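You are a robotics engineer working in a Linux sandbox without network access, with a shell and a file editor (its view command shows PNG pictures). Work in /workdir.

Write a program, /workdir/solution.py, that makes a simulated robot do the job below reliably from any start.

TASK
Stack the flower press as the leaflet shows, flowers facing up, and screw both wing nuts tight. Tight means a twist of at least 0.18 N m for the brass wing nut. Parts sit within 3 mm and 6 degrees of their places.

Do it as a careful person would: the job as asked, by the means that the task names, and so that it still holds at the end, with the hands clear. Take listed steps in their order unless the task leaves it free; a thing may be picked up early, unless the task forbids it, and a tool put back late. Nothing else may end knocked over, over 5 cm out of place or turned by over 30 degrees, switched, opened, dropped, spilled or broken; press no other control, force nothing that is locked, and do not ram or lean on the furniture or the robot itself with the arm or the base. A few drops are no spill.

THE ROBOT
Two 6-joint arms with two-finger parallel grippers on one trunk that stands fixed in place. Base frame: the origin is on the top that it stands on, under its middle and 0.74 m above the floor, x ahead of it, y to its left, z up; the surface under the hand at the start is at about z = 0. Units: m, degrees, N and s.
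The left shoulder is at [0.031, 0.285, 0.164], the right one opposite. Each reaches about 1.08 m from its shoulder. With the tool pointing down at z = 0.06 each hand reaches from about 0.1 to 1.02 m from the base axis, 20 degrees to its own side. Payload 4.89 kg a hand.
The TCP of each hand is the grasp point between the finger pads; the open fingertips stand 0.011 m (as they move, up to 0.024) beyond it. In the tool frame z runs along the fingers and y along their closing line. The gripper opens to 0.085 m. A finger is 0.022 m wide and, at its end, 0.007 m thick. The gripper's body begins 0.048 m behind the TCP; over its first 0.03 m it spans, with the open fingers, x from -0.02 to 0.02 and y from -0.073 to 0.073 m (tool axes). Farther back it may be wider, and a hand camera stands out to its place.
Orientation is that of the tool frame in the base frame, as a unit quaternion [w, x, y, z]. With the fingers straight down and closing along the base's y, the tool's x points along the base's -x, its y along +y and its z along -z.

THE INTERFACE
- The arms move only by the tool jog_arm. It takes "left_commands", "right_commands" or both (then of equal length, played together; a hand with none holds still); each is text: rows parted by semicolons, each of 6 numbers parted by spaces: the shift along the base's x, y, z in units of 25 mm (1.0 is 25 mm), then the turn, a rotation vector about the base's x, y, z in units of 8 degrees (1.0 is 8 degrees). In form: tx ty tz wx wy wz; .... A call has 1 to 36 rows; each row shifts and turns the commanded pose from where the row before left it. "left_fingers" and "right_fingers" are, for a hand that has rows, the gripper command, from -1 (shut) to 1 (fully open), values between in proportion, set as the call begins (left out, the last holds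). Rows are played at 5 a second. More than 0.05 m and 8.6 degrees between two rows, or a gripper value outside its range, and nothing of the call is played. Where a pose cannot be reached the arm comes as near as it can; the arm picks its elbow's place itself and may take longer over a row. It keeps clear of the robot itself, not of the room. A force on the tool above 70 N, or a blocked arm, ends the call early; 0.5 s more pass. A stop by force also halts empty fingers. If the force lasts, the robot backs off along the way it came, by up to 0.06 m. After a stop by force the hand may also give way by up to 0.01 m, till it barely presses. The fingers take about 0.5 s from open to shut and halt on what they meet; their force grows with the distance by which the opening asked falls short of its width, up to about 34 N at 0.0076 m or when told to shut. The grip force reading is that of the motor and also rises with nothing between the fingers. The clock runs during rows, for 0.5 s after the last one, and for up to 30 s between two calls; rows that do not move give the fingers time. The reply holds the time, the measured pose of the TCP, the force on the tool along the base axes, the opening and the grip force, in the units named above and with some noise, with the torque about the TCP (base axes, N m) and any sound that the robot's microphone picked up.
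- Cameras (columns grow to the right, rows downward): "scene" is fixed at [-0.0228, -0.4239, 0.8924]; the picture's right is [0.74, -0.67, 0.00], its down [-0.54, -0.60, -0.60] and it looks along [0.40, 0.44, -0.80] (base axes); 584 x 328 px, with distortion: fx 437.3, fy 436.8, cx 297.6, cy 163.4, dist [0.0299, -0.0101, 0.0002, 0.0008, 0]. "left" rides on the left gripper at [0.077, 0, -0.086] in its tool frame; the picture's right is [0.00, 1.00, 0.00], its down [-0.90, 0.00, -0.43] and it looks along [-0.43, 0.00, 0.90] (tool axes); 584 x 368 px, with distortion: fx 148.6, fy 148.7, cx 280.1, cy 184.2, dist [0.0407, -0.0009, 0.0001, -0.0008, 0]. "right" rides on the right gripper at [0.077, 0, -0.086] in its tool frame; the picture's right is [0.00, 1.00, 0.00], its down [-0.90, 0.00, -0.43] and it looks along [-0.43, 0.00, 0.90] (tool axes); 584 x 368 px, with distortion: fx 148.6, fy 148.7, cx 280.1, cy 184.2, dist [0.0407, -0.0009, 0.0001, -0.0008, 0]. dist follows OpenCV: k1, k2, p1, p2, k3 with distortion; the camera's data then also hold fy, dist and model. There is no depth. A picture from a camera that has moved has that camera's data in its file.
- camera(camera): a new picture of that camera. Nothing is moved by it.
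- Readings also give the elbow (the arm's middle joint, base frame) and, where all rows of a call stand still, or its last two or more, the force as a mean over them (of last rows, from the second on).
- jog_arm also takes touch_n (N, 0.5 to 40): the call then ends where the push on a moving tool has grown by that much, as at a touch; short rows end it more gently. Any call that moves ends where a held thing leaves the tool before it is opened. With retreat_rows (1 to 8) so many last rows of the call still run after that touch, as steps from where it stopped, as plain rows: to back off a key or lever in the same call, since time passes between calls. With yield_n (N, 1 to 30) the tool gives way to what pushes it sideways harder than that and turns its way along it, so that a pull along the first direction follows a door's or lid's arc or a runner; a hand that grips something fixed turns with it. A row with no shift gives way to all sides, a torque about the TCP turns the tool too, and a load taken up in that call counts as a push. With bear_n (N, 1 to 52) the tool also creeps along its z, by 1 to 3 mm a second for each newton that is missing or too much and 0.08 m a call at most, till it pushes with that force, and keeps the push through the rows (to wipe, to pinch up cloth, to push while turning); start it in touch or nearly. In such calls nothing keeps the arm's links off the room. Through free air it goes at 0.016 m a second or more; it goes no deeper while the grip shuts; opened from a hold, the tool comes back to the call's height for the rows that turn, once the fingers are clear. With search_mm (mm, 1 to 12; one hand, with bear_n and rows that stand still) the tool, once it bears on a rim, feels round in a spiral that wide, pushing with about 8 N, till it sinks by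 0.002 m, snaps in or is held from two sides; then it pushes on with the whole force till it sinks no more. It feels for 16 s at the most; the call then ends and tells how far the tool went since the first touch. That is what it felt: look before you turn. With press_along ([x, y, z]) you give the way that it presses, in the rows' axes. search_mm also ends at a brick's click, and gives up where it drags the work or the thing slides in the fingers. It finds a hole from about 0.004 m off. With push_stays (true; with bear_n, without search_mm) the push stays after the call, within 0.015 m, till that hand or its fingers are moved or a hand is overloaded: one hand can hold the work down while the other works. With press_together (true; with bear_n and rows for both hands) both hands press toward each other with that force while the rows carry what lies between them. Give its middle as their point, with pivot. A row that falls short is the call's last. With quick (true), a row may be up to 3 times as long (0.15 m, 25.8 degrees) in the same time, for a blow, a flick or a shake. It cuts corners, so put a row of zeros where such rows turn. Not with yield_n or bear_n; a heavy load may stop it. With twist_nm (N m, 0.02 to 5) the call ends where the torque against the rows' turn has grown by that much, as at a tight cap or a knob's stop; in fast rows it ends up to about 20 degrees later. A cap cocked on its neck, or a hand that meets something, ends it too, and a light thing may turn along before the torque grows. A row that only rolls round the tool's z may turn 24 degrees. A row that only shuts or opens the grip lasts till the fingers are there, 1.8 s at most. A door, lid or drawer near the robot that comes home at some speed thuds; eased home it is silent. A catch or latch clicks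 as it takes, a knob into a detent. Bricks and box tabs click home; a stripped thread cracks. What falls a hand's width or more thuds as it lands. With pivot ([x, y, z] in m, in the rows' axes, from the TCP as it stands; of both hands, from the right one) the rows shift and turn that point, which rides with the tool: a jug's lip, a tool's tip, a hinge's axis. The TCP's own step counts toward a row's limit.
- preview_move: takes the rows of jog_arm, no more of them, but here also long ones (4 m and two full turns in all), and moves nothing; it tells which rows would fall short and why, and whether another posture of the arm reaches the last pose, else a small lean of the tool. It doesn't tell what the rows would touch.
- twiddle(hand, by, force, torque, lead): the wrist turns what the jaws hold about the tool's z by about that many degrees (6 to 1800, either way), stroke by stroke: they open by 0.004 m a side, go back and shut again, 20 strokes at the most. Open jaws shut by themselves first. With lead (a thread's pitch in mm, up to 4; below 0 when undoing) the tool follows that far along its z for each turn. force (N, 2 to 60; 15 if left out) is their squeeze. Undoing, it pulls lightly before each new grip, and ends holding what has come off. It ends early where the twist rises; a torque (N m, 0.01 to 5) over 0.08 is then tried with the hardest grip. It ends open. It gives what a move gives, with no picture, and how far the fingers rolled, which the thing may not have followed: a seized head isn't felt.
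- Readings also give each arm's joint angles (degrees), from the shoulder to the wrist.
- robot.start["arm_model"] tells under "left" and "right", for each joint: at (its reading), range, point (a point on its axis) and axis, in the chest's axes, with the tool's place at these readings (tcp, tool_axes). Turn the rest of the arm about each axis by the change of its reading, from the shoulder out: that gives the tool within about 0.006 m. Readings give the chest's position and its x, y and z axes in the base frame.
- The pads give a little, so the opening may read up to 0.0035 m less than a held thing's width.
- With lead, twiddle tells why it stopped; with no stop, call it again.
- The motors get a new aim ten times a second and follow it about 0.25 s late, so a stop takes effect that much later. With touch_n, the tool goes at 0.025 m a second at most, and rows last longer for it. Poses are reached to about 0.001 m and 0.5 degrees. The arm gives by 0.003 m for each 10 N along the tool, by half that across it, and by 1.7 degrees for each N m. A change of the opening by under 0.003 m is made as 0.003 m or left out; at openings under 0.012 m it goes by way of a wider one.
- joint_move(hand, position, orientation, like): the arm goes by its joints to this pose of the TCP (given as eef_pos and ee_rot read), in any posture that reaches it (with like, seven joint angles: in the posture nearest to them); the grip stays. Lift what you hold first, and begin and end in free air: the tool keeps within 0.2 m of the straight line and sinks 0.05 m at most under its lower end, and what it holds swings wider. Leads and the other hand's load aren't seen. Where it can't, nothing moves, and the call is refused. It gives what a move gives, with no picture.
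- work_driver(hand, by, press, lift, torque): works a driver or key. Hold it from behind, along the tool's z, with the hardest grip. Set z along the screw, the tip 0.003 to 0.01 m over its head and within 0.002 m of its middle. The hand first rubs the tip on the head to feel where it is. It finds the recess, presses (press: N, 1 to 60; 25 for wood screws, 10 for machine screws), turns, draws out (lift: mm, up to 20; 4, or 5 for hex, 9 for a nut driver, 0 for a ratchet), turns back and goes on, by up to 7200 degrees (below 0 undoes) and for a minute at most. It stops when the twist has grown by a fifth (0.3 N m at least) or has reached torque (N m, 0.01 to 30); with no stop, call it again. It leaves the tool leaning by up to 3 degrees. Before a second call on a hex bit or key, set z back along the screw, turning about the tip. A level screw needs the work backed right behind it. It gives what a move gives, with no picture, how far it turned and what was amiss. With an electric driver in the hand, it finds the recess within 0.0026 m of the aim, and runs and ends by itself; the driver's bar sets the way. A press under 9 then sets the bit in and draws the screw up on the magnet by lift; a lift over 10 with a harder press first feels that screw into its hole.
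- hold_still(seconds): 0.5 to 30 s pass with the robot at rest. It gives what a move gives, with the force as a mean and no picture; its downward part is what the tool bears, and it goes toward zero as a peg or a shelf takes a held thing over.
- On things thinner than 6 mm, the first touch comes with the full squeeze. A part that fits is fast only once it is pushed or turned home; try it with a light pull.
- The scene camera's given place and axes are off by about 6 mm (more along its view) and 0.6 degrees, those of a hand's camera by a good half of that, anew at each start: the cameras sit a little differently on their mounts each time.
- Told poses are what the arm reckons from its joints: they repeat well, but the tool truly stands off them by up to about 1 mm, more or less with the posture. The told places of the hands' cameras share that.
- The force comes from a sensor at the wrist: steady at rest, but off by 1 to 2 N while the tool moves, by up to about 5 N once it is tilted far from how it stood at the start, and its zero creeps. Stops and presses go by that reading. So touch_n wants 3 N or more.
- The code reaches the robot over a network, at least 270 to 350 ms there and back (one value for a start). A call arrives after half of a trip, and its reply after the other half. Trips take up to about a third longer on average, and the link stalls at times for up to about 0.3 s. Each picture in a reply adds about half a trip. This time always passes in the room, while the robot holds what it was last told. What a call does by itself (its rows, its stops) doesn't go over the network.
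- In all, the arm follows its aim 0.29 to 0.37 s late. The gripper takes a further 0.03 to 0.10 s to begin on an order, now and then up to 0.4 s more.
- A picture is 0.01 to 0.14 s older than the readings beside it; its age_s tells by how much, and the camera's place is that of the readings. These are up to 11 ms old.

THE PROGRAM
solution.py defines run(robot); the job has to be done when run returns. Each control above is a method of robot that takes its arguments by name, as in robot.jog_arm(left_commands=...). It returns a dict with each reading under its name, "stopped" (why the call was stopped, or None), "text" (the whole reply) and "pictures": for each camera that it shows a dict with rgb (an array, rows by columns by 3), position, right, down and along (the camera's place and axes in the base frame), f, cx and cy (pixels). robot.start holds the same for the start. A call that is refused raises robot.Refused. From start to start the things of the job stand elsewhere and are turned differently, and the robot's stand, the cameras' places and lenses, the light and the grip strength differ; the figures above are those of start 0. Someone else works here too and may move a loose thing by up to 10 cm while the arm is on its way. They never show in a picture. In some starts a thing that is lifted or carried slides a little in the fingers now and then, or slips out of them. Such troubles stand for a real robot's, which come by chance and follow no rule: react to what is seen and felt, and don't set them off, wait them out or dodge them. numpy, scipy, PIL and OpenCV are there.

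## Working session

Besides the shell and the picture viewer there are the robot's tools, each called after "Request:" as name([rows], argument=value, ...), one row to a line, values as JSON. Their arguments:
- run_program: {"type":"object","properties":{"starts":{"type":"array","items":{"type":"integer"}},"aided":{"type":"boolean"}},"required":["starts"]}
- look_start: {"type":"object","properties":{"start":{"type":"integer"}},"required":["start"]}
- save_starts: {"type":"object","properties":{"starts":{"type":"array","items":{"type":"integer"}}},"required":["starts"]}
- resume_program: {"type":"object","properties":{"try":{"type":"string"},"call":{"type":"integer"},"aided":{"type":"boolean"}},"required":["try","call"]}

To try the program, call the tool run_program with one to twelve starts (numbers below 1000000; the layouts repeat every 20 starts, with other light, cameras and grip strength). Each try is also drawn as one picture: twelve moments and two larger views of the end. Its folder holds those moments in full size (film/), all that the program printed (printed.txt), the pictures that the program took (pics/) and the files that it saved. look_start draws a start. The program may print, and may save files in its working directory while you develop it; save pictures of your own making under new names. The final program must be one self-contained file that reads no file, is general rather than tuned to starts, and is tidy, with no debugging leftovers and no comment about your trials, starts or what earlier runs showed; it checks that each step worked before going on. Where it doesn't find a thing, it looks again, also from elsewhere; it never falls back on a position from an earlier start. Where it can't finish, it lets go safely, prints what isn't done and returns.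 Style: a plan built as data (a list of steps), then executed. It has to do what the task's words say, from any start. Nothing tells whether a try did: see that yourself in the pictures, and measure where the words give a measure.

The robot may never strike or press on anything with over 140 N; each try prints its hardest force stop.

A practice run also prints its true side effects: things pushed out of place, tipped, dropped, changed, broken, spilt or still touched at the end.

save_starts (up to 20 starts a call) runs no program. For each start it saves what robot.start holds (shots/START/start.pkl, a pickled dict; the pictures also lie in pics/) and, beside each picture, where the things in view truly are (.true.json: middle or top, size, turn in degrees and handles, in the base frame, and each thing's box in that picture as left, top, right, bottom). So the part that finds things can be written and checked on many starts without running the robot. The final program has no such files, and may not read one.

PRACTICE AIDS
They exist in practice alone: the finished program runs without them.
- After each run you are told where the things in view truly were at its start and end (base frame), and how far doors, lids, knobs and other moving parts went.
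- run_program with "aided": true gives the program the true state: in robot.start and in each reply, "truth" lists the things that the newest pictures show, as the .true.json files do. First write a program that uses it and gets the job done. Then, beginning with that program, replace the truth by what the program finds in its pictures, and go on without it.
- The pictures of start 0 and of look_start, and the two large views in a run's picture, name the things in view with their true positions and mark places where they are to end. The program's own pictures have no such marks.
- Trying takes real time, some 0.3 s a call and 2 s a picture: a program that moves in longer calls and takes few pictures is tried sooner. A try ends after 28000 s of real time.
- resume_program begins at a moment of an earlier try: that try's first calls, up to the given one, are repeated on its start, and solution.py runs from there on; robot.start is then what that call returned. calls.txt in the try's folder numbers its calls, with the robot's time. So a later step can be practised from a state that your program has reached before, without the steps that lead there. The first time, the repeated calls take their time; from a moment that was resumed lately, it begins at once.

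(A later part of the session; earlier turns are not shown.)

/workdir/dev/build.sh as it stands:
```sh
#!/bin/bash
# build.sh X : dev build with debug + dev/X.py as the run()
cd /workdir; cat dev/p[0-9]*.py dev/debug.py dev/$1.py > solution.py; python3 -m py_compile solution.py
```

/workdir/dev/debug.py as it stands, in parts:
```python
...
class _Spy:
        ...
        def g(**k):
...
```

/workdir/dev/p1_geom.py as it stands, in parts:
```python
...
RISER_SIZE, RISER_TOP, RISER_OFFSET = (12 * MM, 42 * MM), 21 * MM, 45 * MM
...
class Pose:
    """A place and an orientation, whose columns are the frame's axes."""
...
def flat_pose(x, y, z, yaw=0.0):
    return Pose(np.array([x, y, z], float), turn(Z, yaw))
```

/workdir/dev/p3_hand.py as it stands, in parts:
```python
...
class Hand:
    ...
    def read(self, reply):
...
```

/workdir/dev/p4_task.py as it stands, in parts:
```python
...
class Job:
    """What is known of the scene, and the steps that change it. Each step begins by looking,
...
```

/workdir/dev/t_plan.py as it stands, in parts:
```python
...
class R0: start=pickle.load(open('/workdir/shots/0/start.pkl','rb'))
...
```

```bash
cd /workdir && cat dev/p4_task.py
```

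```text
@dataclass(frozen=True)
class Plate:
    name: str
    tint: tuple
    thickness: float
    printed: bool = True


WOOD = (0.21, 0.32)
BASE = Plate("base", WOOD, 16 * MM, printed=False)
YELLOW = Plate("yellow pad", (0.11, 0.60), 8 * MM)
PINK = Plate("pink pad", (0.31, -0.11), 8 * MM)
BLUE = Plate("blue pad", (-0.175, -0.185), 8 * MM)
WHITE = Plate("white pad", (0.02, 0.04), 8 * MM, printed=False)
TOP = Plate("wooden top", WOOD, 12 * MM)
LAYERS = (YELLOW, PINK, BLUE, WHITE, TOP)  # the leaflet's order, from the base up

TIGHT = 0.27  # N m, well over the 0.18 that is asked for
TRAVEL_HEIGHT = 0.135
CLEAR_OF_WINGS = 46 * MM
PARKING = downward(0.45, 0.24, 0.62)
SURVEYS = (((0.38, -0.17, 0.24, 0), (0.38, 0.05, 0.24, 0), (0.38, 0.27, 0.24, 0)),
           ((0.32, 0.25, 0.27, -40), (0.28, 0.03, 0.27, 0), (0.32, -0.2, 0.27, 40)),
           ((0.30, -0.12, 0.26, 150), (0.34, 0.05, 0.28, 90), (0.30, 0.22, 0.26, 190)))
AROUND_BASE = ((0.05, 0.06, 0.14, 0), (0.08, 0, 0.13, 90), (0, 0.17, 0.13, 90),
               (0.02, -0.06, 0.15, 170), (0.04, -0.1, 0.13, 0), (0, -0.17, 0.13, -90),
               (0.08, 0, 0.13, -90))

# Expected errors of a pose before it is fitted: x, y, z and the turns about them.
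LEVEL = (10 * MM, 10 * MM, 5 * MM, 1e-4, 1e-4, 0.1)
FREE = (10 * MM, 10 * MM, 5 * MM, 0.05, 0.05, 0.1)
RESTING = (3 * MM, 3 * MM, 0.1 * MM, 0.002, 0.002, 0.1)
IN_HAND = (MM, MM, 0.3 * MM, 0.1, 0.1, 0.1)


def looks_like(plate, views, pose):
    """Whether the face at a pose has this plate's colour and shows its flowers, if it has any."""
    colour, printed = face_of(views, pose)
    nearest = min(LAYERS, key=lambda other: np.linalg.norm(colour - other.tint))
    log("   face", plate.name, colour, printed)
    return nearest.tint == plate.tint and printed == plate.printed


class Job:
    """What is known of the scene, and the steps that change it. Each step begins by looking,
    so that it can be taken again after a trouble."""

    def __init__(self, robot):
        self.hand, self.idle = Hand(robot, "right"), Hand(robot, "left")
        self.bench = None
        self.overview = []
        self.places = {}
        self.stack_top = BOARD_TOP + BASE.thickness
        self.bolts = []
        self.turned = {}  # by how many degrees the nut on each bolt has been screwed down
        self.brass = []
        self.loose_nut = None
        self.taken_from = None

    # Getting about.

    def travel(self, target, height=TRAVEL_HEIGHT, **options):
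        """Goes up, across and down, and turns the hand only well away from the leaflet."""
        here, height = self.hand.pose, max(height, target.p[2])
        up, down = here.at_height(max(height, here.p[2])), target.at_height(height)
        across = [self.bench.off_leaflet(pose) for pose in (up, down)] if self.bench else []
        self.hand.move(up, *across, down, target, **options)

    def look_from(self, pose, **options):
        self.travel(pose, **options)
        self.hand.rest()
        return self.hand.look()

    def surveys(self):
        """Sets of views of the whole work area, each from other places than the one before."""
        for stations in SURVEYS:
            yield [self.look_from(downward(*station), opening=FULL_OPENING) for station in stations]

    def choose(self, grasps):
        """The first of the grasps for which the wrist has the range and the hand has the room."""
        for grasp, most in grasps:
            if self.hand.can_roll_to(grasp.pose):
                backs = [self.bench.back_off(grasp.pose, opening, most)
                         for opening in (grasp.opening, grasp.width)]
                if None not in backs:
                    return Grasp(grasp.pose.advanced(-max(backs)), grasp.width, max(backs) > 0)
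        raise Trouble("there is no room for the fingers")

    def take(self, grasp):
        """Feels the way to a grasp from just behind it, and shuts the jaws."""
        hand, along = self.hand, grasp.pose.R[:, 2]
        hand.settle(grasp.pose.advanced(-15 * MM), 0.5 * MM)
        lowest = [grasp.pose.to_world(hand_points(opening))[:, 2].min()
                  for opening in (grasp.opening, grasp.width)]
        swing = max(lowest[0] - lowest[1], 0)
        way = grasp.pose.advanced(grasp.grounded * (swing + 2 * MM)).p - hand.pose.p
        if hand.feel(way):
            log("   touched", grasp.pose.to_local(hand.pose.p) / MM, swing / MM)
            if grasp.pose.to_local(hand.pose.p)[2] < -2.5 * MM:
                raise Trouble("the fingers met something on their way down")
            hand.shift(-(swing + 0.4 * MM) * along)
        elif not grasp.grounded:
            hand.settle(grasp.pose, 0.5 * MM)
        hand.grip(0)
        log("   took", grasp.width, hand.opening, grasp.grounded, grasp.pose.to_local(hand.pose.p) / MM, hand.force)
        if not -4.5 * MM < hand.opening - grasp.width < 2.5 * MM:
            raise Trouble("the jaws did not close on the part as expected")
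        self.taken_from = hand.pose

    def let_go(self, opening):
        """Opens the jaws and draws the hand back along its fingers."""
        self.taken_from = None
        self.hand.grip(min(opening, FULL_OPENING))
        self.hand.move(self.hand.pose.advanced(-22 * MM))

    def recover(self):
        """Puts down what the hand holds where it was taken from, and raises the hand."""
        hand = self.hand
        hand.rest()
        if self.taken_from and hand.opening > 1.5 * MM:
            origin, self.taken_from = self.taken_from, None
            self.travel(origin.shifted(15 * MM * Z))
            hand.feel(-15 * MM * Z)
        self.taken_from = None
        hand.grip(min(hand.opening + 10 * MM, FULL_OPENING))
        hand.move(hand.pose.at_height(max(hand.pose.p[2], TRAVEL_HEIGHT + 15 * MM)))

    # Finding out where things are.

    def make_room(self):
        for hand, pose in ((self.idle, PARKING), (self.hand, downward(0.38, -0.17, 0.32))):
            hand.move(hand.pose.at_height(max(hand.pose.p[2], 0.36)), pose, opening=FULL_OPENING)

    def plates_seen(self, views, chart, plate, height):
        """Where the views show a plate whose upper face is at about a height, best first."""
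        fits = []
        for guess in chart.plates(np.array(plate.tint), 3):
            view = min(views, key=lambda view: np.linalg.norm(view.camera().p - guess.p))
            pose, share = fit_plate([view], guess.at_height(height), plate.thickness, LEVEL)
            log("  candidate", plate.name, pose, share)
            on_leaflet = self.bench and self.bench.leaflet.to_local(pose.p)[0] > -15 * MM
            if share > 0.4 and not on_leaflet and looks_like(plate, [view], pose):
                fits.append((share, pose))
        return [pose for _, pose in sorted(fits, key=lambda fit: -fit[0])]

    def find_parts(self):
        for self.overview in self.surveys():
            chart = Map(self.overview, RISER_TOP + 8 * MM)
            for plate in (BASE, *LAYERS):
                height = (BOARD_TOP if plate is BASE else RISER_TOP) + plate.thickness
                seen = self.plates_seen(self.overview, chart, plate, height)
                if not seen:
                    break
                self.places[plate] = seen[0].at_height(height)
                self.bench = Bench(self.places[BASE])
            else:
                return
        raise Trouble(f"the {plate.name} is not in sight")

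    def calibrate_camera(self):
        x, y, _ = self.places[BASE].p
        views = [self.look_from(downward(x + dx, y + dy, z, yaw), height=z)
                 for dx, dy, z, yaw in AROUND_BASE]
        plates = [(self.places[plate], plate.thickness) for plate in LAYERS]
        poses, misfit = calibrate(views, plates, self.hand.mount)
        log("mount", self.hand.mount * 1000, misfit)
        if misfit > 0.3:
            self.hand.mount[:] = 0
            self.find_parts()
            raise Trouble("the camera's views do not agree")
        self.places.update(zip(LAYERS, poses))
        base, _ = fit_plate(views, self.places[BASE], BASE.thickness, LEVEL, use=~ON_HOLE)
        self.places[BASE] = flat_pose(*base.p[:2], self.stack_top, 90 + wrap(base.yaw - 90, 180))

    def view_of_bolt(self, place, turned=0):
        pose = self.hand.over(place, 0.115, self.places[BASE].yaw + turned)
        return self.look_from(pose, height=0.12, opening=FULL_OPENING)

    def measure_bolt(self, guess):
        """A bolt's tip, from two opposite sides so that the camera's errors cancel."""
        tips = [bolt_tip(self.view_of_bolt(guess, turned), guess) for turned in (0, -180)]
        log("bolt", tips)
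        if any(tip is None for tip in tips) or np.linalg.norm(tips[0] - tips[1]) > 2.5 * MM:
            raise Trouble("a bolt's tip cannot be made out")
        return np.mean(tips, axis=0)

    def map_bench(self):
        guesses = self.places[BASE].at_height(BOLT_TOP).to_world(np.outer((-1, 1), HOLE_OFFSET * X))
        self.bolts = [self.measure_bolt(guess) for guess in guesses]
        span = self.bolts[1] - self.bolts[0]
        if abs(np.linalg.norm(span) - 2 * HOLE_OFFSET) > 1.5 * MM:
            raise Trouble("the bolts are not as far apart as the holes")
        self.places[BASE] = flat_pose(*np.mean(self.bolts, axis=0)[:2], self.stack_top, heading(span))
        self.bench = Bench(self.places[BASE])
        self.bench.leaflet = find_leaflet(self.overview, self.bench.edge)
        self.bench.blocks[BASE] = self.places[BASE], (PLATE_LENGTH, PLATE_WIDTH + 20 * MM)
        for k, bolt in enumerate(self.bolts):
            self.bench.blocks["bolt", k] = Pose(bolt), (10 * MM, 10 * MM)
        for plate, side in itertools.product(LAYERS, (-1, 1)):
            riser = self.places[plate].at_height(RISER_TOP) @ Pose(side * RISER_OFFSET * X)
            self.bench.blocks[plate, side] = riser, RISER_SIZE
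            self.bench.blocks[plate] = self.places[plate], (PLATE_LENGTH, PLATE_WIDTH)
        log("STATE", self.hand.mount * 1000, self.bolts, self.places[BASE])

    # Stacking.

    def plate_guesses(self, plate):
        yield self.places[plate]
        for views in self.surveys():
            for height in (BOARD_TOP + 13 * MM, self.stack_top + plate.thickness, BOLT_TOP):
                yield from self.plates_seen(views, Map(views, height), plate, height)

    def levelled(self, plate, pose):
        """A plate's measured pose, put right if it plainly lies flat on something known."""
        for level in (self.stack_top, RISER_TOP, BOARD_TOP, 0):
            if pose.tilt < 2.5 and abs(pose.p[2] - plate.thickness - level) < 2.5 * MM:
                return flat_pose(*pose.p[:2], level + plate.thickness, pose.yaw)
        return pose

    def sight_plate(self, plate):
        """Looks at a plate from above, and searches for it if it is not where it was."""
        for guess in self.plate_guesses(plate):
            height = max(TRAVEL_HEIGHT, guess.p[2] + 75 * MM)
            pose = downward(*guess.p[:2], height, 60 + wrap(guess.yaw - 60, 180))
            view = self.look_from(self.bench.off_leaflet(pose), opening=PLATE_WIDTH + 10 * MM)
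            pose, share = fit_plate([view], guess, plate.thickness, FREE)
            log("sight", plate.name, pose, share)
            if share > 0.6 and looks_like(plate, [view], pose):
                self.places[plate] = self.levelled(plate, pose)
                return self.places[plate], view
        raise Trouble(f"the {plate.name} is not in sight with its face up")

    def pick_plate(self, plate, pose, view):
        """Takes a plate across its long edges. Returns its pose in the tool frame."""
        self.bench.blocks.pop(plate, None)
        grasp = self.choose(plate_grasps(pose, plate.thickness))
        close = self.look_from(grasp.pose.advanced(-15 * MM).shifted(15 * MM * Z))
        _, share = fit_plate([close], pose, plate.thickness, FREE, reaches=(4 * MM, 1.5 * MM, MM))
        seen, _ = fit_plate([view, close], pose, plate.thickness, FREE)
        log("close", seen, share)
        if share < 0.6 or np.linalg.norm(seen.p - pose.p) > 4 * MM:
            raise Trouble(f"the {plate.name} is no longer where it was")
        seen = self.levelled(plate, seen)
        grasp.pose = seen @ pose.inverse() @ grasp.pose
        self.take(grasp)
        return Pose(self.hand.pose.to_local(seen.p) * [1, 0, 1], DOWN)

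    def hover_plate(self, plate, held, seat):
        """Brings the plate over the bolts, allowing for how it is seen to lie in the fingers."""
        hover = seat.at_height(BOLT_TOP + plate.thickness + 14 * MM)
        for _ in range(4):
            pose = hover @ held.inverse()
            view = self.look_from(pose, height=pose.p[2] + 6 * MM)
            seen, share = fit_plate([view], view.tool @ held, plate.thickness, FREE)
            now = view.tool.inverse() @ seen
            slid, pitch = now.p - held.p, to_rotvec(now.R @ held.R.T)[1]
            log("held", slid / MM, to_rotvec(now.R @ held.R.T), share, self.hand.opening)
            if share < 0.5 or self.hand.opening < PLATE_WIDTH - 5 * MM:
                break
            if abs(pitch) < 4 and abs(slid[2]) < 4 * MM:
                return held.shifted(slid[0] * X)
            held = Pose(now.p * [1, 0, 1], turn(Y, pitch) @ held.R)
        raise Trouble(f"the {plate.name} is not held as it should be")

    def lower_plate(self, plate, held, seat):
        hand = self.hand
        on_tips = seat.at_height(BOLT_TOP + plate.thickness) @ held.inverse()
        end = (seat @ held.inverse()).p[2]
        hand.settle(on_tips.shifted(5 * MM * Z))
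        log("settled", (hand.pose.p - on_tips.p) / MM, to_rotvec(hand.pose.R @ on_tips.R.T))
        hand.feel((end - 6 * MM - hand.pose.p[2]) * Z, force=5)
        log("down", (hand.pose.p - on_tips.at_height(end).p) / MM, hand.force, hand.torque)
        if hand.pose.p[2] > end + 5 * MM:
            hand.jog([np.zeros(6)] * 3, bear_n=8, search_mm=4)
            log("searched", (hand.pose.p - on_tips.at_height(end).p) / MM, hand.force, hand.torque)
        if hand.pose.p[2] > on_tips.p[2] - 10 * MM:
            raise Trouble(f"the {plate.name} does not go over the bolts")
        self.let_go(PLATE_WIDTH + 10 * MM)
        self.places[plate] = seat

    def stack(self, plate):
        seat = self.places[BASE].at_height(self.stack_top + plate.thickness)
        for _ in range(3):
            pose, view = self.sight_plate(plate)
            if np.linalg.norm(pose.p - seat.p) < 2.5 * MM and pose.tilt < 1 \
                    and abs(wrap(pose.yaw - seat.yaw, 180)) < 3:
                self.stack_top = seat.p[2]
                self.bench.blocks[plate] = seat, (PLATE_LENGTH, PLATE_WIDTH)
                return
            held = self.pick_plate(plate, pose, view)
            self.lower_plate(plate, self.hover_plate(plate, held, seat), seat)
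        raise Trouble(f"the {plate.name} does not lie flat on the stack")

    # The wing nuts.

    def nut_guesses(self):
        if self.loose_nut is not None:
            yield self.loose_nut
        for views in self.surveys():
            self.bench.mark_nuts([])
            spots = Map(views, 7 * MM, self.bench).brass_spots()
            self.brass = [spot for spot in spots if self.bench.leaflet.to_local(spot)[0] < 0 and all(
                np.linalg.norm(spot - self.bolts[k]) > 35 * MM for k in self.turned)]
            log("brass", spots, self.brass)
            yield from sorted(self.brass, key=lambda spot: self.bench.leaflet.to_local(spot)[0])

    def sight_nut(self):
        """The pose of a loose nut, from three sides; searches for one if there is need."""
        for guess in self.nut_guesses():
            height = max(0.11, guess[2] + 50 * MM)
            poses = [downward(*guess[:2], height, self.bench.board.yaw + yaw) for yaw in (70, 0, -70)]
            views = [self.look_from(self.bench.off_leaflet(pose), height=height, opening=FULL_OPENING)
                     for pose in poses]
            nut, overlap = find_nut(views, guess)
            log("nut", nut and nutinfo(nut), overlap, nut_truth(self.hand.robot))
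            if overlap > 0.6 and self.bench.leaflet.to_local(nut.p)[0] < 5 * MM:
                self.loose_nut = nut.to_world(NUT_MIDDLE)
                self.bench.mark_nuts([])
                nut = self.bench.settled(nut)
                self.bench.mark_nuts([spot for spot in self.brass
                                      if np.linalg.norm(spot - self.loose_nut) > 25 * MM])
                return nut
        raise Trouble("no loose wing nut is in sight")

    def pick_nut(self, nut):
        """Takes a nut as best it can. Returns its pose in the tool frame."""
        grasp = self.choose(nut_grasps(nut))
        log("grasp", grasp.width, lean_and_yaw(grasp.pose.R), grasp.pose.p, grasp.grounded)
        view = self.look_from(grasp.pose.advanced(-15 * MM).shifted(10 * MM * Z),
                              opening=max(grasp.opening, 36 * MM))
        seen, overlap = fit_nut([Patch(view, nut.to_world(NUT_MIDDLE))], nut, RESTING)
        log("close", (seen.p - nut.p) / MM, nut_angle(seen, nut), overlap)
        if overlap < 0.55 or np.linalg.norm(seen.p - nut.p) > 3 * MM:
            raise Trouble("the nut is no longer where it was")
        self.hand.grip(grasp.opening)
        self.take(grasp)
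        held = self.hand.pose.inverse() @ nut
        return held.shifted(-held.to_world(9.3 * MM * Z)[1] * Y)

    def nut_in_hand(self, held):
        """How the nut is seen to lie in the fingers."""
        self.hand.rest()
        view = self.hand.look()
        expected = view.tool @ held
        seen, overlap = fit_nut([Patch(view, expected.to_world(NUT_MIDDLE))], expected, IN_HAND)
        seen = view.tool.inverse() @ seen
        log("in hand", (seen.to_world(NUT_MIDDLE) - held.to_world(NUT_MIDDLE)) / MM, to_rotvec(seen.R @ held.R.T), overlap, self.hand.opening, nut_truth(self.hand.robot))
        if overlap < 0.45:
            raise Trouble("the nut is not held as it should be")
        return seen

    def set_down(self, held, axes, place):
        """Sets the held nut down at a place, with the tool in an orientation."""
        hand = self.hand
        nut = Pose(np.zeros(3), axes) @ held
        offset = np.append(nut.to_world(NUT_MIDDLE / 2)[:2], nut.to_world(NUT_POINTS)[:, 2].min())
        pose = Pose(place - offset, axes)
        self.travel(downward(*pose.p[:2], 0.15, lean_and_yaw(axes)[1]))
        hand.move(pose.at_height(0.15), pose.shifted(12 * MM * Z))
        self.nut_in_hand(held)
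        width = hand.opening
        touched = hand.feel(pose.p - 2 * MM * Z - hand.pose.p, force=3)
        log("set down", touched, (hand.pose.p - pose.p) / MM, hand.opening, hand.force)
        self.let_go(width + 14 * MM)
        hand.move(hand.pose.at_height(0.15), downward(*hand.pose.p[:2], 0.15, hand.yaw))
        self.loose_nut = place + NUT_MIDDLE

    def stand_up(self, held):
        """Stands the held nut on the press, near enough to its end for the hand to hang over."""
        base, axis = self.places[BASE], held.R[:, 2]
        place = base.at_height(self.stack_top).to_world(35 * MM * X)
        lean = turn(Y, min(angle_between(axis, -Z), MOST_LEAN)) @ DOWN @ turn(Z, -heading(axis))
        options = [turn(Z, base.yaw + way) @ lean for way in (-10, -50)]
        self.set_down(held, next(R for R in options if self.hand.can_roll_to(Pose(place, R))), place)

    def lay_down(self, held):
        """Lays the held nut on a free part of the board, with its wings toward the robot."""
        hand, board = self.hand, self.bench.board
        places = board.to_world([[0.06, y, 0] for y in (-0.13, 0.13, -0.22, 0.22)])
        others = [spot for spot in self.brass if np.linalg.norm(spot - self.loose_nut) > 25 * MM]
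        place = min(places, key=lambda place: np.linalg.norm(place - hand.pose.p)
                    + sum(np.linalg.norm(place - spot) < 70 * MM for spot in others))
        options = [turn(Z, yaw) @ hand.pose.R for yaw in range(0, 360, 15)]
        axes = min((R for R in options if hand.can_roll_to(Pose(place, R))),
                   key=lambda R: R @ held.R[:, 2] @ board.R[:, 0])
        self.set_down(held, axes, place)

    def start_thread(self, k, held):
        """Sets the held nut on a bolt and gives it its first turn. Returns whether it took."""
        hand, bolt = self.hand, self.bolts[k]
        on_tip = downward(0, 0, 0, hand.free_yaw(bolt) + 150)
        on_tip = on_tip.shifted(bolt - on_tip.to_world(held.p))
        self.travel(on_tip.shifted(8 * MM * Z))
        seen = self.nut_in_hand(held)
        if np.linalg.norm(seen.to_world(NUT_MIDDLE) - held.to_world(NUT_MIDDLE)) > 1.5 * MM:
            return False
        hand.settle(on_tip.shifted(2 * MM * Z))
        log("over bolt", (hand.pose.p - on_tip.p) / MM)
        hand.feel(-7 * MM * Z)
        log("on bolt", (hand.pose.p - on_tip.p) / MM, hand.force)
        if on_tip.p[2] - hand.pose.p[2] < MM:
            hand.jog([np.zeros(6)] * 3, bear_n=6, search_mm=4)
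            log("searched", (hand.pose.p - on_tip.p) / MM, hand.force)
            if on_tip.p[2] - hand.pose.p[2] < MM:
                return False
        start = hand.yaw
        free = hand.roll(-300, stride=15, bear_n=5, twist_nm=0.2)
        log("first turn", free, start - hand.yaw, (hand.pose.p - on_tip.p) / MM, hand.force, hand.torque)
        if not free:
            hand.roll(start - hand.yaw + 15, stride=15)
            return False
        self.turned[k], self.loose_nut = start - hand.yaw, None
        self.let_go(CLEAR_OF_WINGS)
        return True

    def nut_on(self, k):
        """The pose of the nut that sits on a bolt, or None."""
        left = max(BOLT_TOP - 2 * MM - THREAD_PITCH * self.turned.get(k, 0) / 360, self.stack_top)
        trials = [flat_pose(*self.bolts[k][:2], left, yaw) for yaw in range(0, 180, 10)]
        patch = Patch(self.view_of_bolt(self.bolts[k]), trials[0].to_world(NUT_MIDDLE))
        nut, overlap = fit_nut([patch], max(trials, key=patch.overlap), RESTING)
        log("on bolt?", k, (nut.p - self.bolts[k]) / MM, nut.yaw, overlap, nut_truth(self.hand.robot))
        return nut if overlap > 0.55 and np.linalg.norm(nut.p - trials[0].p) < 3 * MM else None

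    def put_nut_on(self, k):
        """Brings a loose nut onto a bolt, changing the grip on it as often as that takes."""
        self.turned.pop(k, None)
        self.bolts[k] = self.measure_bolt(self.bolts[k])
        for _ in range(6):
            held = self.pick_nut(self.sight_nut())
            by_boss = 12 * MM < self.hand.opening < 17 * MM
            if by_boss and angle_between(held.R[:, 2], -Z) < 3 and self.start_thread(k, held):
                return
            by_ends = abs(held.R[1, 2]) > 0.7
            (self.stand_up if can_stand_up(held) and not by_ends else self.lay_down)(held)
        raise Trouble("the nut does not go onto its bolt")

    def last_degrees(self, zero):
        """Turns on in small steps until two readings in a row say tight, or the wrist's range
        ends. Returns the twist."""
        hand, twists = self.hand, [0.0]
        while hand.yaw > hand.free_yaw(hand.pose.p) - 155:
            step = np.array([0, 0, 0, 0, 0, 0 if twists[-1] > TIGHT else -5.0])
            hand.jog([step, 0 * step, 0 * step])
            twists.append(hand.torque[2] - zero)
            if min(twists[-2:]) > TIGHT:
                break
        log("creep", np.array(twists), hand.yaw, hand.opening)
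        return min(twists[-2:])

    def tighten(self, k, nut, seated):
        """Screws a nut down in half turns, with a new grip on its boss for each."""
        hand, wings = self.hand, nut.yaw
        middle = hand.free_yaw(nut.p)
        height = self.stack_top + 3 * MM + tip_reach(2 * BOSS_RADIUS)
        for stroke in range(24):
            start = middle + 70 + wrap(wings - middle - 70, 180)
            pose = downward(*self.bolts[k][:2], height, start)
            if stroke == 0:
                self.travel(pose.at_height(0.125), height=0.125, opening=CLEAR_OF_WINGS)
                hand.move(pose, touch_n=5)
            else:
                hand.roll(start - hand.yaw, stride=22.5)
            hand.settle(pose, 0.9 * MM)
            zero = hand.torque[2]
            hand.grip(0)
            if not 11 * MM < hand.opening < 17 * MM:
                raise Trouble("the jaws did not close on the nut's boss")
            seated = seated or not hand.roll(middle - 25 - hand.yaw, stride=15, twist_nm=0.14)
            twist = self.last_degrees(zero) if seated else 0.0
            log("stroke", stroke, start - hand.yaw, (hand.pose.p - pose.p) / MM, hand.opening, hand.force, hand.torque[2] - zero)
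            self.turned[k] += start - hand.yaw
            hand.grip(CLEAR_OF_WINGS)
            if twist > TIGHT:
                hand.move(hand.pose.at_height(TRAVEL_HEIGHT))
                print(f"nut {k + 1}: {twist:.2f} N m after {self.turned[k] / 360:.1f} turns")
                return
            wings, seated = hand.yaw, twist > 0.12
        raise Trouble("the nut turns without getting tight")

    def screw_on(self, k):
        nut = self.nut_on(k) if k in self.turned else None
        if nut is None:
            self.put_nut_on(k)
            nut = self.nut_on(k)
        if nut is None:
            raise Trouble("the nut did not stay on its bolt")
        self.bench.blocks["bolt", k] = Pose(self.bolts[k] + 11 * MM * Z), (36 * MM, 36 * MM)
        self.tighten(k, nut, seated=False)

    def check_nut(self, k):
        """Sees that a nut is on its bolt and has run down far enough, and tries it again."""
        nut = self.nut_on(k)
        if nut is None or THREAD_PITCH * self.turned[k] / 360 < BOLT_TOP - self.stack_top - 4 * MM:
            raise Trouble("the nut is not down on the press")
        self.tighten(k, nut, seated=True)

    def withdraw(self):
        self.hand.move(self.hand.pose.at_height(0.26), opening=FULL_OPENING)
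```

```bash
cd /workdir && cat dev/p5_run.py dev/debug.py dev/off.py dev/t_plan.py
```

```text
@dataclass
class Step:
    """A method of Job with its arguments."""
    name: str
    action: Callable
    arguments: tuple = ()


PLAN = [
    Step("make room", Job.make_room),
    Step("find the parts", Job.find_parts),
    Step("calibrate the hand's camera", Job.calibrate_camera),
    Step("measure the bolts and the leaflet", Job.map_bench),
    *(Step(f"stack the {plate.name}", Job.stack, (plate,)) for plate in LAYERS),
    Step("screw the first wing nut tight", Job.screw_on, (0,)),
    Step("screw the second wing nut tight", Job.screw_on, (1,)),
    Step("check the second wing nut", Job.check_nut, (1,)),
    Step("check the first wing nut", Job.check_nut, (0,)),
    Step("take the hand away", Job.withdraw),
]
ATTEMPTS = 5


def succeeds(robot, name, action, *arguments):
    try:
        action(*arguments)
        return True
    except (Trouble, robot.Refused) as trouble:
        print(f"{name}: {trouble}")
        log("TROUBLE", name, trouble)
        return False


def execute(robot, job, plan):
    """Takes the steps in their order. Returns those that are left undone."""
    for index, step in enumerate(plan):
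        for _ in range(ATTEMPTS):
            log("STEP", step.name, robot.clock)
            if succeeds(robot, step.name, step.action, job, *step.arguments):
                break
            succeeds(robot, "let go safely", job.recover)
        else:
            return plan[index:]
    return []


def run(robot):
    undone = execute(robot, Job(robot), PLAN)
    print("Not done: " + "; ".join(step.name for step in undone) if undone else "Done.")
import pickle as _pickle, sys as _sys
_LOG = open('dev_log.txt', 'w'); _VIEWS = open('views.pkl', 'wb'); _N = [0, 0]
def _fmt(a):
    if isinstance(a, np.ndarray): return '[' + ' '.join('%.4f' % v if abs(v) < 1 else '%.2f' % v for v in a.ravel()) + ']'
    if isinstance(a, (float, np.floating)): return '%.4g' % a
    if isinstance(a, Pose): return 'P(%s yaw %.1f tilt %.1f)' % (_fmt(a.p), a.yaw, a.tilt)
    if isinstance(a, (list, tuple)): return '(' + ' '.join(_fmt(v) for v in a) + ')'
    return str(a)
def log(*a):
    _LOG.write('#%d ' % _N[0] + ' '.join(_fmt(v) for v in a) + '\n'); _LOG.flush()
class _Spy:
    def __init__(s, r): s._r = r; s.clock = 0; s.start = r.start; s.truth = r.start.get('truth')
    def __getattr__(s, n):
        f = getattr(s._r, n)
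        if not callable(f) or isinstance(f, type): return f
        def g(**k):
            _N[0] += 1
            r = f(**k)
            if 'truth' in r: s.truth = r['truth']
            if r.get('stopped') and 'as much as was asked' not in r['stopped']: log('  STOP', n, r['stopped'][:250])
            extra = [l for l in r['text'].split('\n') if not l.startswith(('left', 'right', 'chest', 'clock', 'taken', 'stopped', 'truth', 'every row'))]
            if extra and n != 'preview_move': log('  TEXT', n, ' | '.join(extra)[:400])
            s.clock = r.get('clock', getattr(s, 'clock', 0))
            return r
        return g
_look = Hand.look
def _look2(self):
    v = _look(self)
    d = dict(v.__dict__); d['rgb'] = v.rgb.astype(np.uint8); d['tool'] = (v.tool.p, v.tool.R); d['mount'] = v.mount.copy()
    d['call'] = _N[0]; d['by'] = _sys._getframe(1).f_code.co_name + '<' + _sys._getframe(2).f_code.co_name; d['truth'] = getattr(self.robot, 'truth', None)
    _pickle.dump(d, _VIEWS); _VIEWS.flush()
    return v
Hand.look = _look2
def nut_truth(robot): return [(t['centre'], t['yaw'], t['tilt']) for t in (robot.truth or []) if 'nut' in t['name']]
def resumed(robot, mount, bolts, top):
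    robot = _Spy(robot)
    if 'arm_model' not in robot.start:
        robot.start = dict(robot.start, arm_model={'left': {'point': [[0.06, 0.42, 0]]}, 'right': {'point': [[0.06, -0.42, 0]]}})
    j = Job(robot); j.hand.mount[:] = np.array(mount) / 1000
    j.bolts = [np.array([*b, BOLT_TOP]) for b in bolts]; j.stack_top = top
    j.places[BASE] = flat_pose(*np.mean(j.bolts, axis=0)[:2], 0.027, heading(j.bolts[1] - j.bolts[0]))
    return robot, j
def nutinfo(p):
    return 'c %s axis head %.0f tilt %.1f roll %.1f span %.0f low %.1f' % (np.round(p.to_world(9.4*MM*Z)*1000, 1), heading(p.R[:,2]), p.tilt, math.degrees(math.asin(p.R[2,0])), p.yaw, p.to_world(NUT_POINTS)[:,2].min()*1000)

def _save_state(job, name):
    d = {k: v for k, v in job.__dict__.items() if k not in ('hand', 'idle', 'overview')}
    def enc(o):
        if isinstance(o, Pose): return 'Pose(np.array(%r), np.array(%r))' % (o.p.round(6).tolist(), o.R.round(8).tolist())
        if isinstance(o, np.ndarray): return 'np.array(%r)' % o.round(7).tolist()
        if isinstance(o, Plate): return {BASE: 'BASE', YELLOW: 'YELLOW', PINK: 'PINK', BLUE: 'BLUE', WHITE: 'WHITE', TOP: 'TOP'}[o]
        if isinstance(o, Bench): return '_bench(%s)' % enc(o.__dict__)
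        if isinstance(o, dict): return '{' + ','.join(enc(k) + ':' + enc(v) for k, v in o.items()) + '}'
        if isinstance(o, tuple): return '(' + ''.join(enc(v) + ',' for v in o) + ')'
        if isinstance(o, list): return '[' + ','.join(enc(v) for v in o) + ']'
        if isinstance(o, np.floating): return repr(float(o))
        return repr(o)
    with open('states.txt', 'a') as f: f.write('%d\t%s\t%s\t%s\n' % (_N[0], name, enc(job.hand.mount), enc(d)))
def _bench(d):
    b = Bench.__new__(Bench); b.__dict__.update(d); return b
_succeeds = succeeds
def succeeds(robot, name, action, *a):
    if a and isinstance(a[0], Job):
        a[0].hand.rest(); _save_state(a[0], name)
    return _succeeds(robot, name, action, *a)
_run = run
def run(robot): _run(_Spy(robot))
def _resume(robot, call, name, mount, d):
    robot = _Spy(robot); _N[0] = call
    j = Job(robot); j.hand.mount[:] = mount; j.__dict__.update(d)
    k = [s.name for s in PLAN].index(name)
    print([s.name for s in execute(robot, j, PLAN[k:])])
import pickle, glob, time, sys
for _f in sorted(glob.glob('/workdir/dev/p[0-9]*.py')): exec(compile(open(_f).read(), _f, 'exec'))
np.set_printoptions(precision=2, suppress=True, linewidth=200)
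def log(*a): print(*a)
def load_views(run):
    f = open(glob.glob(f'/workdir/runs/{run}*/views.pkl')[0], 'rb'); out = []
    while True:
        try: d = pickle.load(f)
        except EOFError: return out
        v = View.__new__(View); v.__dict__.update(d); v.rgb = d['rgb'].astype(np.float32); v.tool = Pose(*d['tool']); out.append(v)
def sheet(ims, cols, name='v/a.png'):
    ims = [np.clip(i, 0, 255).astype(np.uint8) for i in ims]
    while len(ims) % cols: ims.append(np.zeros_like(ims[0]))
    cv2.imwrite('/workdir/' + name, np.vstack([np.hstack(ims[i:i + cols]) for i in range(0, len(ims), cols)])[:, :, ::-1])
def crop(v, point, h=40, k=4, polys=(), text=''):
    c = v.project(np.array(point)).round().astype(int); c = np.clip(c, 0, v.size - 1)
    im = cv2.copyMakeBorder(v.rgb, h, h, h, h, 0)[c[1]:c[1] + 2 * h, c[0]:c[0] + 2 * h]
    im = np.clip(cv2.resize(im, None, fx=k, fy=k, interpolation=cv2.INTER_CUBIC), 0, 255).astype(np.uint8)
    for p in polys: cv2.polylines(im, [cv2.convexHull((((v.project(p) - c + h) + .5) * k - .5).astype(np.float32)).round().astype(np.int32)], True, (0, 255, 255), 1)
    cv2.putText(im, text or str(getattr(v, 'call', '')), (3, 14), 0, 0.5, (255, 0, 0), 1)
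    return im
def views004(s, side, tag):
    M = pickle.load(open('/workdir/dev/mounts.pkl', 'rb')); out = []
    for d in pickle.load(open(f'/workdir/runs/004_start{s}/log.pkl', 'rb')):
        if d['side'] == side and d['tag'] == tag:
            v = View(d['pic'], d['p'], d['w'], M[s, side]); v.truth = d['truth']; out.append(v)
    return out
def nutcrop(v, pose, h=40, k=3, text=''):
    return crop(v, pose.to_world(NUT_MIDDLE), h, k, [pose.to_world(b) for b in NUT_BODIES], text)
def nutinfo(p):
    return 'c %s axis head %.0f tilt %.1f roll %.1f spanhead %.0f low %.1f' % (p.to_world(9.4*MM*Z)*1000, heading(p.R[:,2]), p.tilt, math.degrees(math.asin(p.R[2,0])), p.yaw, p.to_world(NUT_POINTS)[:,2].min()*1000)
exec(open('/workdir/dev/off.py').read())
import json
class R0: start=pickle.load(open('/workdir/shots/0/start.pkl','rb'))
for i in range(20):
    t=json.load(open(glob.glob(f'/workdir/shots/{i}/pics/*scene*.true.json')[0])); T=t if isinstance(t,list) else t.get('things',t)
    for cam in ('left','right'):
        t=json.load(open(glob.glob(f'/workdir/shots/{i}/pics/*{cam}*.true.json')[0])); T=T+[x for x in (t if isinstance(t,list) else t.get('things',t)) if x['name'] not in [y['name'] for y in T]]
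    g=lambda n:[x for x in T if n in x['name']]
    j=Job(R0); b=g('base')[0]['centre']; base=flat_pose(b[0],b[1],0.071,90); j.bench=B=Bench(base)
    L=g('leaflet')[0]; B.leaflet=flat_pose(*L['centre'][:2],0,L['yaw']+90)@Pose(-0.095*X)
    B.blocks['s']=base,(0.18,0.052)
    for n in ('yellow','pink','blue','white','press top'):
        for s in (-1,1): B.blocks[n,s]=flat_pose(*g(n)[0]['centre'][:2],RISER_TOP,90)@Pose(s*0.045*X),RISER_SIZE
    for n in g('nut'):
        out=[]
        for roll in ((-19.3,19.3) if n['tilt']==90 else (0,)):
            R=turn(Z,n['yaw'])@turn(X,n['tilt'])@turn(Z,roll)
            if n['tilt']==26: R=turn(turn(Z,-12)@Y,26)@turn(Z,139)
            nut=B.settled(Pose(np.array(n['centre']),R)@Pose(-9.3*MM*Z))
            B.mark_nuts([np.array(m['centre']) for m in g('nut') if m is not n])
            t0=time.time()
            try:
                G=j.choose(nut_grasps(nut)); held=G.pose.inverse()@nut; l,y=lean_and_yaw(G.pose.R)
                out.append('w%.0f lean %s yaw %4.0f tip %.1f %s %.1fs'%(G.width*1000,np.degrees(l[:2]).round(),y,G.pose.to_world(hand_points(G.width))[:,2].min()*1000,'STAND' if can_stand_up(held) and G.width!=BY_ENDS.width*MM else 'fetch',time.time()-t0))
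            except Trouble as e: out.append('NONE')
            B.mark_nuts([])
        print(i,n['centre'],n['yaw'],n['tilt'],'gap %.0f'%(-1000*B.leaflet.to_local(nut.to_world(NUT_MIDDLE))[0]),' | '.join(out))
```

```bash
cd /workdir && python3 - <<'E'
import re
s=open('dev/t_plan.py').read()
s=s.replace("j=Job(R0); b=g('base')[0]['centre'];","""off={'base':(-0.055,0),'press top':(0.05,0),'yellow':(-0.1,-0.23),'blue':(-0.015,-0.23),'white':(-0.1,0.23),'pink':(-0.015,0.23)}
    c=next(np.array(g(n)[0]['centre'][:2])-off[n] for n in off if g(n))
    j=Job(R0); b=c+off['base'];""")
s=s.replace("flat_pose(*g(n)[0]['centre'][:2],RISER_TOP,90)","flat_pose(*(c+off[n]),RISER_TOP,90)")
s=s.replace("L=g('leaflet')[0]; B.leaflet=flat_pose(*L['centre'][:2],0,L['yaw']+90)@Pose(-0.095*X)","L=g('leaflet')\n    if L: L=L[0]; B.leaflet=flat_pose(*L['centre'][:2],0,L['yaw']+90)@Pose(-0.095*X)\n    else: print('no leaflet')")
open('dev/t_plan.py','w').write(s)
E
python3 dev/t_plan.py 2>&1 | tail -50
```

```text
0 [0.412, 0.2, 0.019] -132.0 90 gap 93 w35 lean [ 7. -7.] yaw  -42 tip 11.2 STAND 0.1s | w35 lean [-7.  7.] yaw  -42 tip 11.2 STAND 0.1s
0 [0.446, 0.119, 0.019] 101.0 90 gap 58 w35 lean [-10.  -2.] yaw -169 tip 11.2 STAND 0.1s | w19 lean [ 0. -0.] yaw  101 tip 11.4 fetch 0.1s
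1 [0.46, 0.146, 0.019] 72.0 90 gap 47 w19 lean [ 0. -0.] yaw   72 tip 11.4 fetch 0.1s | w19 lean [ 0. -0.] yaw   72 tip 11.4 fetch 0.1s
1 [0.483, 0.031, 0.01] -129.0 0 gap 23 w35 lean [-5. -6.] yaw  -39 tip 13.1 STAND 0.3s
2 [0.543, -0.132, 0.007] -97.0 90 gap 12 w35 lean [10. -1.] yaw   -7 tip 0.2 STAND 0.1s | w35 lean [-6. -7.] yaw   -7 tip 0.4 STAND 0.1s
2 [0.498, -0.101, 0.019] 108.0 90 gap 59 w19 lean [ 0. -0.] yaw  108 tip 11.4 fetch 0.1s | w19 lean [ 0. -0.] yaw  108 tip 11.4 fetch 0.1s
3 [0.415, 0.213, 0.019] 130.0 90 gap 73 w19 lean [ 0. -0.] yaw  130 tip 11.4 fetch 0.1s | w19 lean [ 0. -0.] yaw  130 tip 11.4 fetch 0.1s
3 [0.436, -0.039, 0.019] 1.0 90 gap 51 w35 lean [-0. 10.] yaw   91 tip 11.2 STAND 0.1s | w35 lean [  0. -10.] yaw   91 tip 11.2 STAND 0.1s
4 [0.378, 0.311, 0.019] 64.0 90 gap 130 w35 lean [-9.  4.] yaw  154 tip 11.2 STAND 0.1s | w35 lean [ 9. -4.] yaw  154 tip 11.2 STAND 0.1s
4 [0.439, -0.047, 0.019] -86.0 90 gap 49 w35 lean [10.  1.] yaw    4 tip 11.2 STAND 0.1s | w35 lean [-10.  -1.] yaw    4 tip 11.2 STAND 0.1s
5 [0.442, 0.279, 0.019] 165.0 90 gap 66 w35 lean [ -3. -10.] yaw -105 tip 11.2 STAND 0.1s | w35 lean [ 3. 10.] yaw -105 tip 11.2 STAND 0.1s
5 [0.457, 0.162, 0.019] 39.0 90 gap 52 w35 lean [-6.  8.] yaw  129 tip 11.2 STAND 0.1s | w35 lean [ 6. -8.] yaw  129 tip 11.2 STAND 0.1s
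6 [0.411, -0.047, 0.019] -76.0 90 gap 94 w35 lean [10.  2.] yaw   14 tip 11.2 STAND 0.1s | w35 lean [-10.  -2.] yaw   14 tip 11.2 STAND 0.1s
6 [0.481, -0.094, 0.009] 15.0 85 gap 25 w19 lean [5. 1.] yaw   15 tip 8.8 fetch 0.2s
7 [0.43, 0.082, 0.019] -38.0 90 gap 68 w35 lean [6. 8.] yaw   52 tip 11.2 STAND 0.1s | w35 lean [-6. -8.] yaw   52 tip 11.2 STAND 0.1s
7 [0.369, -0.107, 0.019] 43.0 90 gap 123 w35 lean [-7.  7.] yaw  133 tip 11.2 STAND 0.1s | w35 lean [ 7. -7.] yaw  133 tip 11.2 STAND 0.1s
8 [0.481, 0.254, 0.012] 139.0 26 gap 25 w4 lean [-9. -3.] yaw  -38 tip 10.5 STAND 0.3s
8 [0.369, -0.046, 0.019] -115.0 90 gap 136 w35 lean [ 9. -4.] yaw  -25 tip 11.2 STAND 0.1s | w35 lean [-9.  4.] yaw  -25 tip 11.2 STAND 0.1s
9 [0.463, 0.27, 0.019] -114.0 90 gap 43 w35 lean [ 9. -4.] yaw  -24 tip 11.2 STAND 0.1s | w35 lean [-9.  4.] yaw  -24 tip 11.2 STAND 0.1s
9 [0.436, 0.019, 0.019] -59.0 90 gap 70 w35 lean [9. 5.] yaw   31 tip 11.2 STAND 0.1s | w35 lean [-9. -5.] yaw   31 tip 11.2 STAND 0.1s
10 [0.488, 0.048, 0.019] 22.0 90 gap 68 w35 lean [-4.  9.] yaw  112 tip 11.2 STAND 0.1s | w35 lean [ 4. -9.] yaw  112 tip 11.2 STAND 0.1s
10 [0.504, -0.192, 0.019] 11.0 90 gap 52 w35 lean [-1.  5.] yaw  101 tip 10.5 STAND 0.1s | w35 lean [  2. -10.] yaw  101 tip 11.2 STAND 0.1s
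11 [0.456, 0.006, 0.019] -92.0 90 gap 49 w35 lean [10. -0.] yaw   -2 tip 11.2 STAND 0.1s | w35 lean [-10.   0.] yaw   -2 tip 11.2 STAND 0.1s
11 [0.451, -0.07, 0.019] -141.0 90 gap 54 w35 lean [ 6. -8.] yaw  -51 tip 11.2 STAND 0.1s | w35 lean [-6.  8.] yaw  -51 tip 11.2 STAND 0.1s
12 [0.486, 0.22, 0.019] -112.0 90 gap 66 w35 lean [ 9. -4.] yaw  -22 tip 11.2 STAND 0.1s | w35 lean [-9.  4.] yaw  -22 tip 11.2 STAND 0.1s
12 [0.429, 0.195, 0.019] -31.0 90 gap 124 w35 lean [5. 9.] yaw   59 tip 11.2 STAND 0.1s | w35 lean [-5. -9.] yaw   59 tip 11.2 STAND 0.1s
13 [0.406, 0.298, 0.019] 54.0 90 gap 104 w35 lean [-8.  6.] yaw  144 tip 11.2 STAND 0.1s | w35 lean [ 8. -6.] yaw  144 tip 11.2 STAND 0.1s
13 [0.431, -0.117, 0.019] 123.0 90 gap 72 w19 lean [ 0. -0.] yaw  123 tip 11.4 fetch 0.1s | w19 lean [ 0. -0.] yaw  123 tip 11.4 fetch 0.1s
14 [0.436, 0.249, 0.019] -89.0 90 gap 56 w35 lean [10.  0.] yaw    1 tip 11.2 STAND 0.1s | w35 lean [-10.  -0.] yaw    1 tip 11.2 STAND 0.1s
14 [0.427, -0.113, 0.019] 25.0 90 gap 72 w35 lean [-4.  9.] yaw  115 tip 11.2 STAND 0.1s | w35 lean [ 4. -9.] yaw  115 tip 11.2 STAND 0.1s
15 [0.511, 0.271, 0.019] 72.0 90 gap 41 w19 lean [ 0. -0.] yaw   72 tip 11.4 fetch 0.1s | w19 lean [ 0. -0.] yaw   72 tip 11.4 fetch 0.1s
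15 [0.511, 0.003, 0.019] 117.0 90 gap 41 w19 lean [ 0. -0.] yaw  117 tip 11.4 fetch 0.1s | w19 lean [ 0. -0.] yaw  117 tip 11.4 fetch 0.1s
16 [0.438, 0.293, 0.019] 78.0 90 gap 53 w19 lean [ 0. -0.] yaw   78 tip 11.4 fetch 0.1s | w35 lean [10. -2.] yaw  168 tip 11.7 STAND 0.1s
16 [0.415, -0.109, 0.019] -179.0 90 gap 83 w35 lean [  0. -10.] yaw  -89 tip 11.2 STAND 0.1s | w35 lean [-0. 10.] yaw  -89 tip 11.2 STAND 0.1s
17 [0.463, 0.23, 0.019] 171.0 90 gap 79 w35 lean [ -2. -10.] yaw  -99 tip 11.2 STAND 0.1s | w35 lean [ 2. 10.] yaw  -99 tip 11.2 STAND 0.1s
17 [0.51, -0.03, 0.019] -91.0 90 gap 35 w35 lean [10. -0.] yaw   -1 tip 11.2 STAND 0.1s | w35 lean [-10.   0.] yaw   -1 tip 11.2 STAND 0.1s
18 [0.425, 0.041, 0.019] 147.0 90 gap 81 w35 lean [-5. -8.] yaw -123 tip 11.2 STAND 0.1s | w35 lean [5. 8.] yaw -123 tip 11.2 STAND 0.1s
18 [0.469, -0.082, 0.019] 121.0 90 gap 38 w19 lean [ 0. -0.] yaw  121 tip 11.4 fetch 0.1s | w19 lean [ 0. -0.] yaw  121 tip 11.4 fetch 0.1s
19 [0.438, 0.248, 0.019] -82.0 90 gap 68 w35 lean [10.  1.] yaw    8 tip 11.2 STAND 0.1s | w35 lean [-10.  -1.] yaw    8 tip 11.2 STAND 0.1s
19 [0.461, 0.144, 0.019] 36.0 90 gap 46 w35 lean [-3.  4.] yaw  126 tip 10.5 STAND 0.1s | w35 lean [ 6. -8.] yaw  126 tip 11.2 STAND 0.1s
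```

```bash
cd /workdir && dev/build.sh full
```

```text
(no output)
```

Request:
run_program(starts=[4], aided=true)

```text
start 4: the program ran to its end; ended at 1339 s after 732 calls; force stops 0; side effects: none; picture: runs/012_start4/film.png
truly, at the start (base frame, m): yellow blotter pad middle [0.22, -0.14, 0.025], turned -90.0 degrees; pink blotter pad middle [0.305, 0.32, 0.025], turned -90.0 degrees; blue blotter pad middle [0.305, -0.14, 0.025], turned -90.0 degrees; white cover pad middle [0.22, 0.32, 0.025], turned -90.0 degrees; flower press top middle [0.37, 0.09, 0.027], turned -90.0 degrees; brass wing nut middle [0.378, 0.311, 0.019], turned 64.0 degrees; brass wing nut middle [0.439, -0.047, 0.019], turned -86.0 degrees; flower press leaflet middle [0.594, 0.145, 0.133], turned -93.0 degrees; grey project board middle [0.32, 0.09, 0.011], turned -90.0 degrees; flower press base middle [0.265, 0.09, 0.045], turned -90.0 degrees
truly, at the end (base frame, m): yellow blotter pad middle [0.265, 0.09, 0.031], turned -90.0 degrees; pink blotter pad middle [0.265, 0.09, 0.039], turned -90.0 degrees; blue blotter pad middle [0.265, 0.09, 0.047], turned -90.0 degrees; white cover pad middle [0.265, 0.09, 0.055], turned -90.0 degrees; flower press top middle [0.265, 0.09, 0.065], turned -91.0 degrees; brass wing nut middle [0.264, 0.018, 0.08], turned 148.0 degrees; brass wing nut middle [0.266, 0.162, 0.08], turned 153.0 degrees; flower press base middle [0.265, 0.09, 0.045], turned -91.0 degrees; grey project board middle [0.32, 0.09, 0.011], turned -90.0 degrees; flower press leaflet middle [0.594, 0.145, 0.133], turned -93.0 degrees
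stack the white pad: the jaws did not close on the part as expected
let go safely: the hand cannot reach its aim
screw the first wing nut tight: the jaws did not close on the part as expected
screw the first wing nut tight: the jaws did not close on the part as expected
screw the first wing nut tight: the jaws did not close on the part as expected
nut 1: 0.32 N m after 6.2 turns
nut 2: 0.31 N m after 6.2 turns
nut 2: 0.37 N m after 6.3 turns
nut 1: 0.30 N m after 6.3 turns
Done.
```

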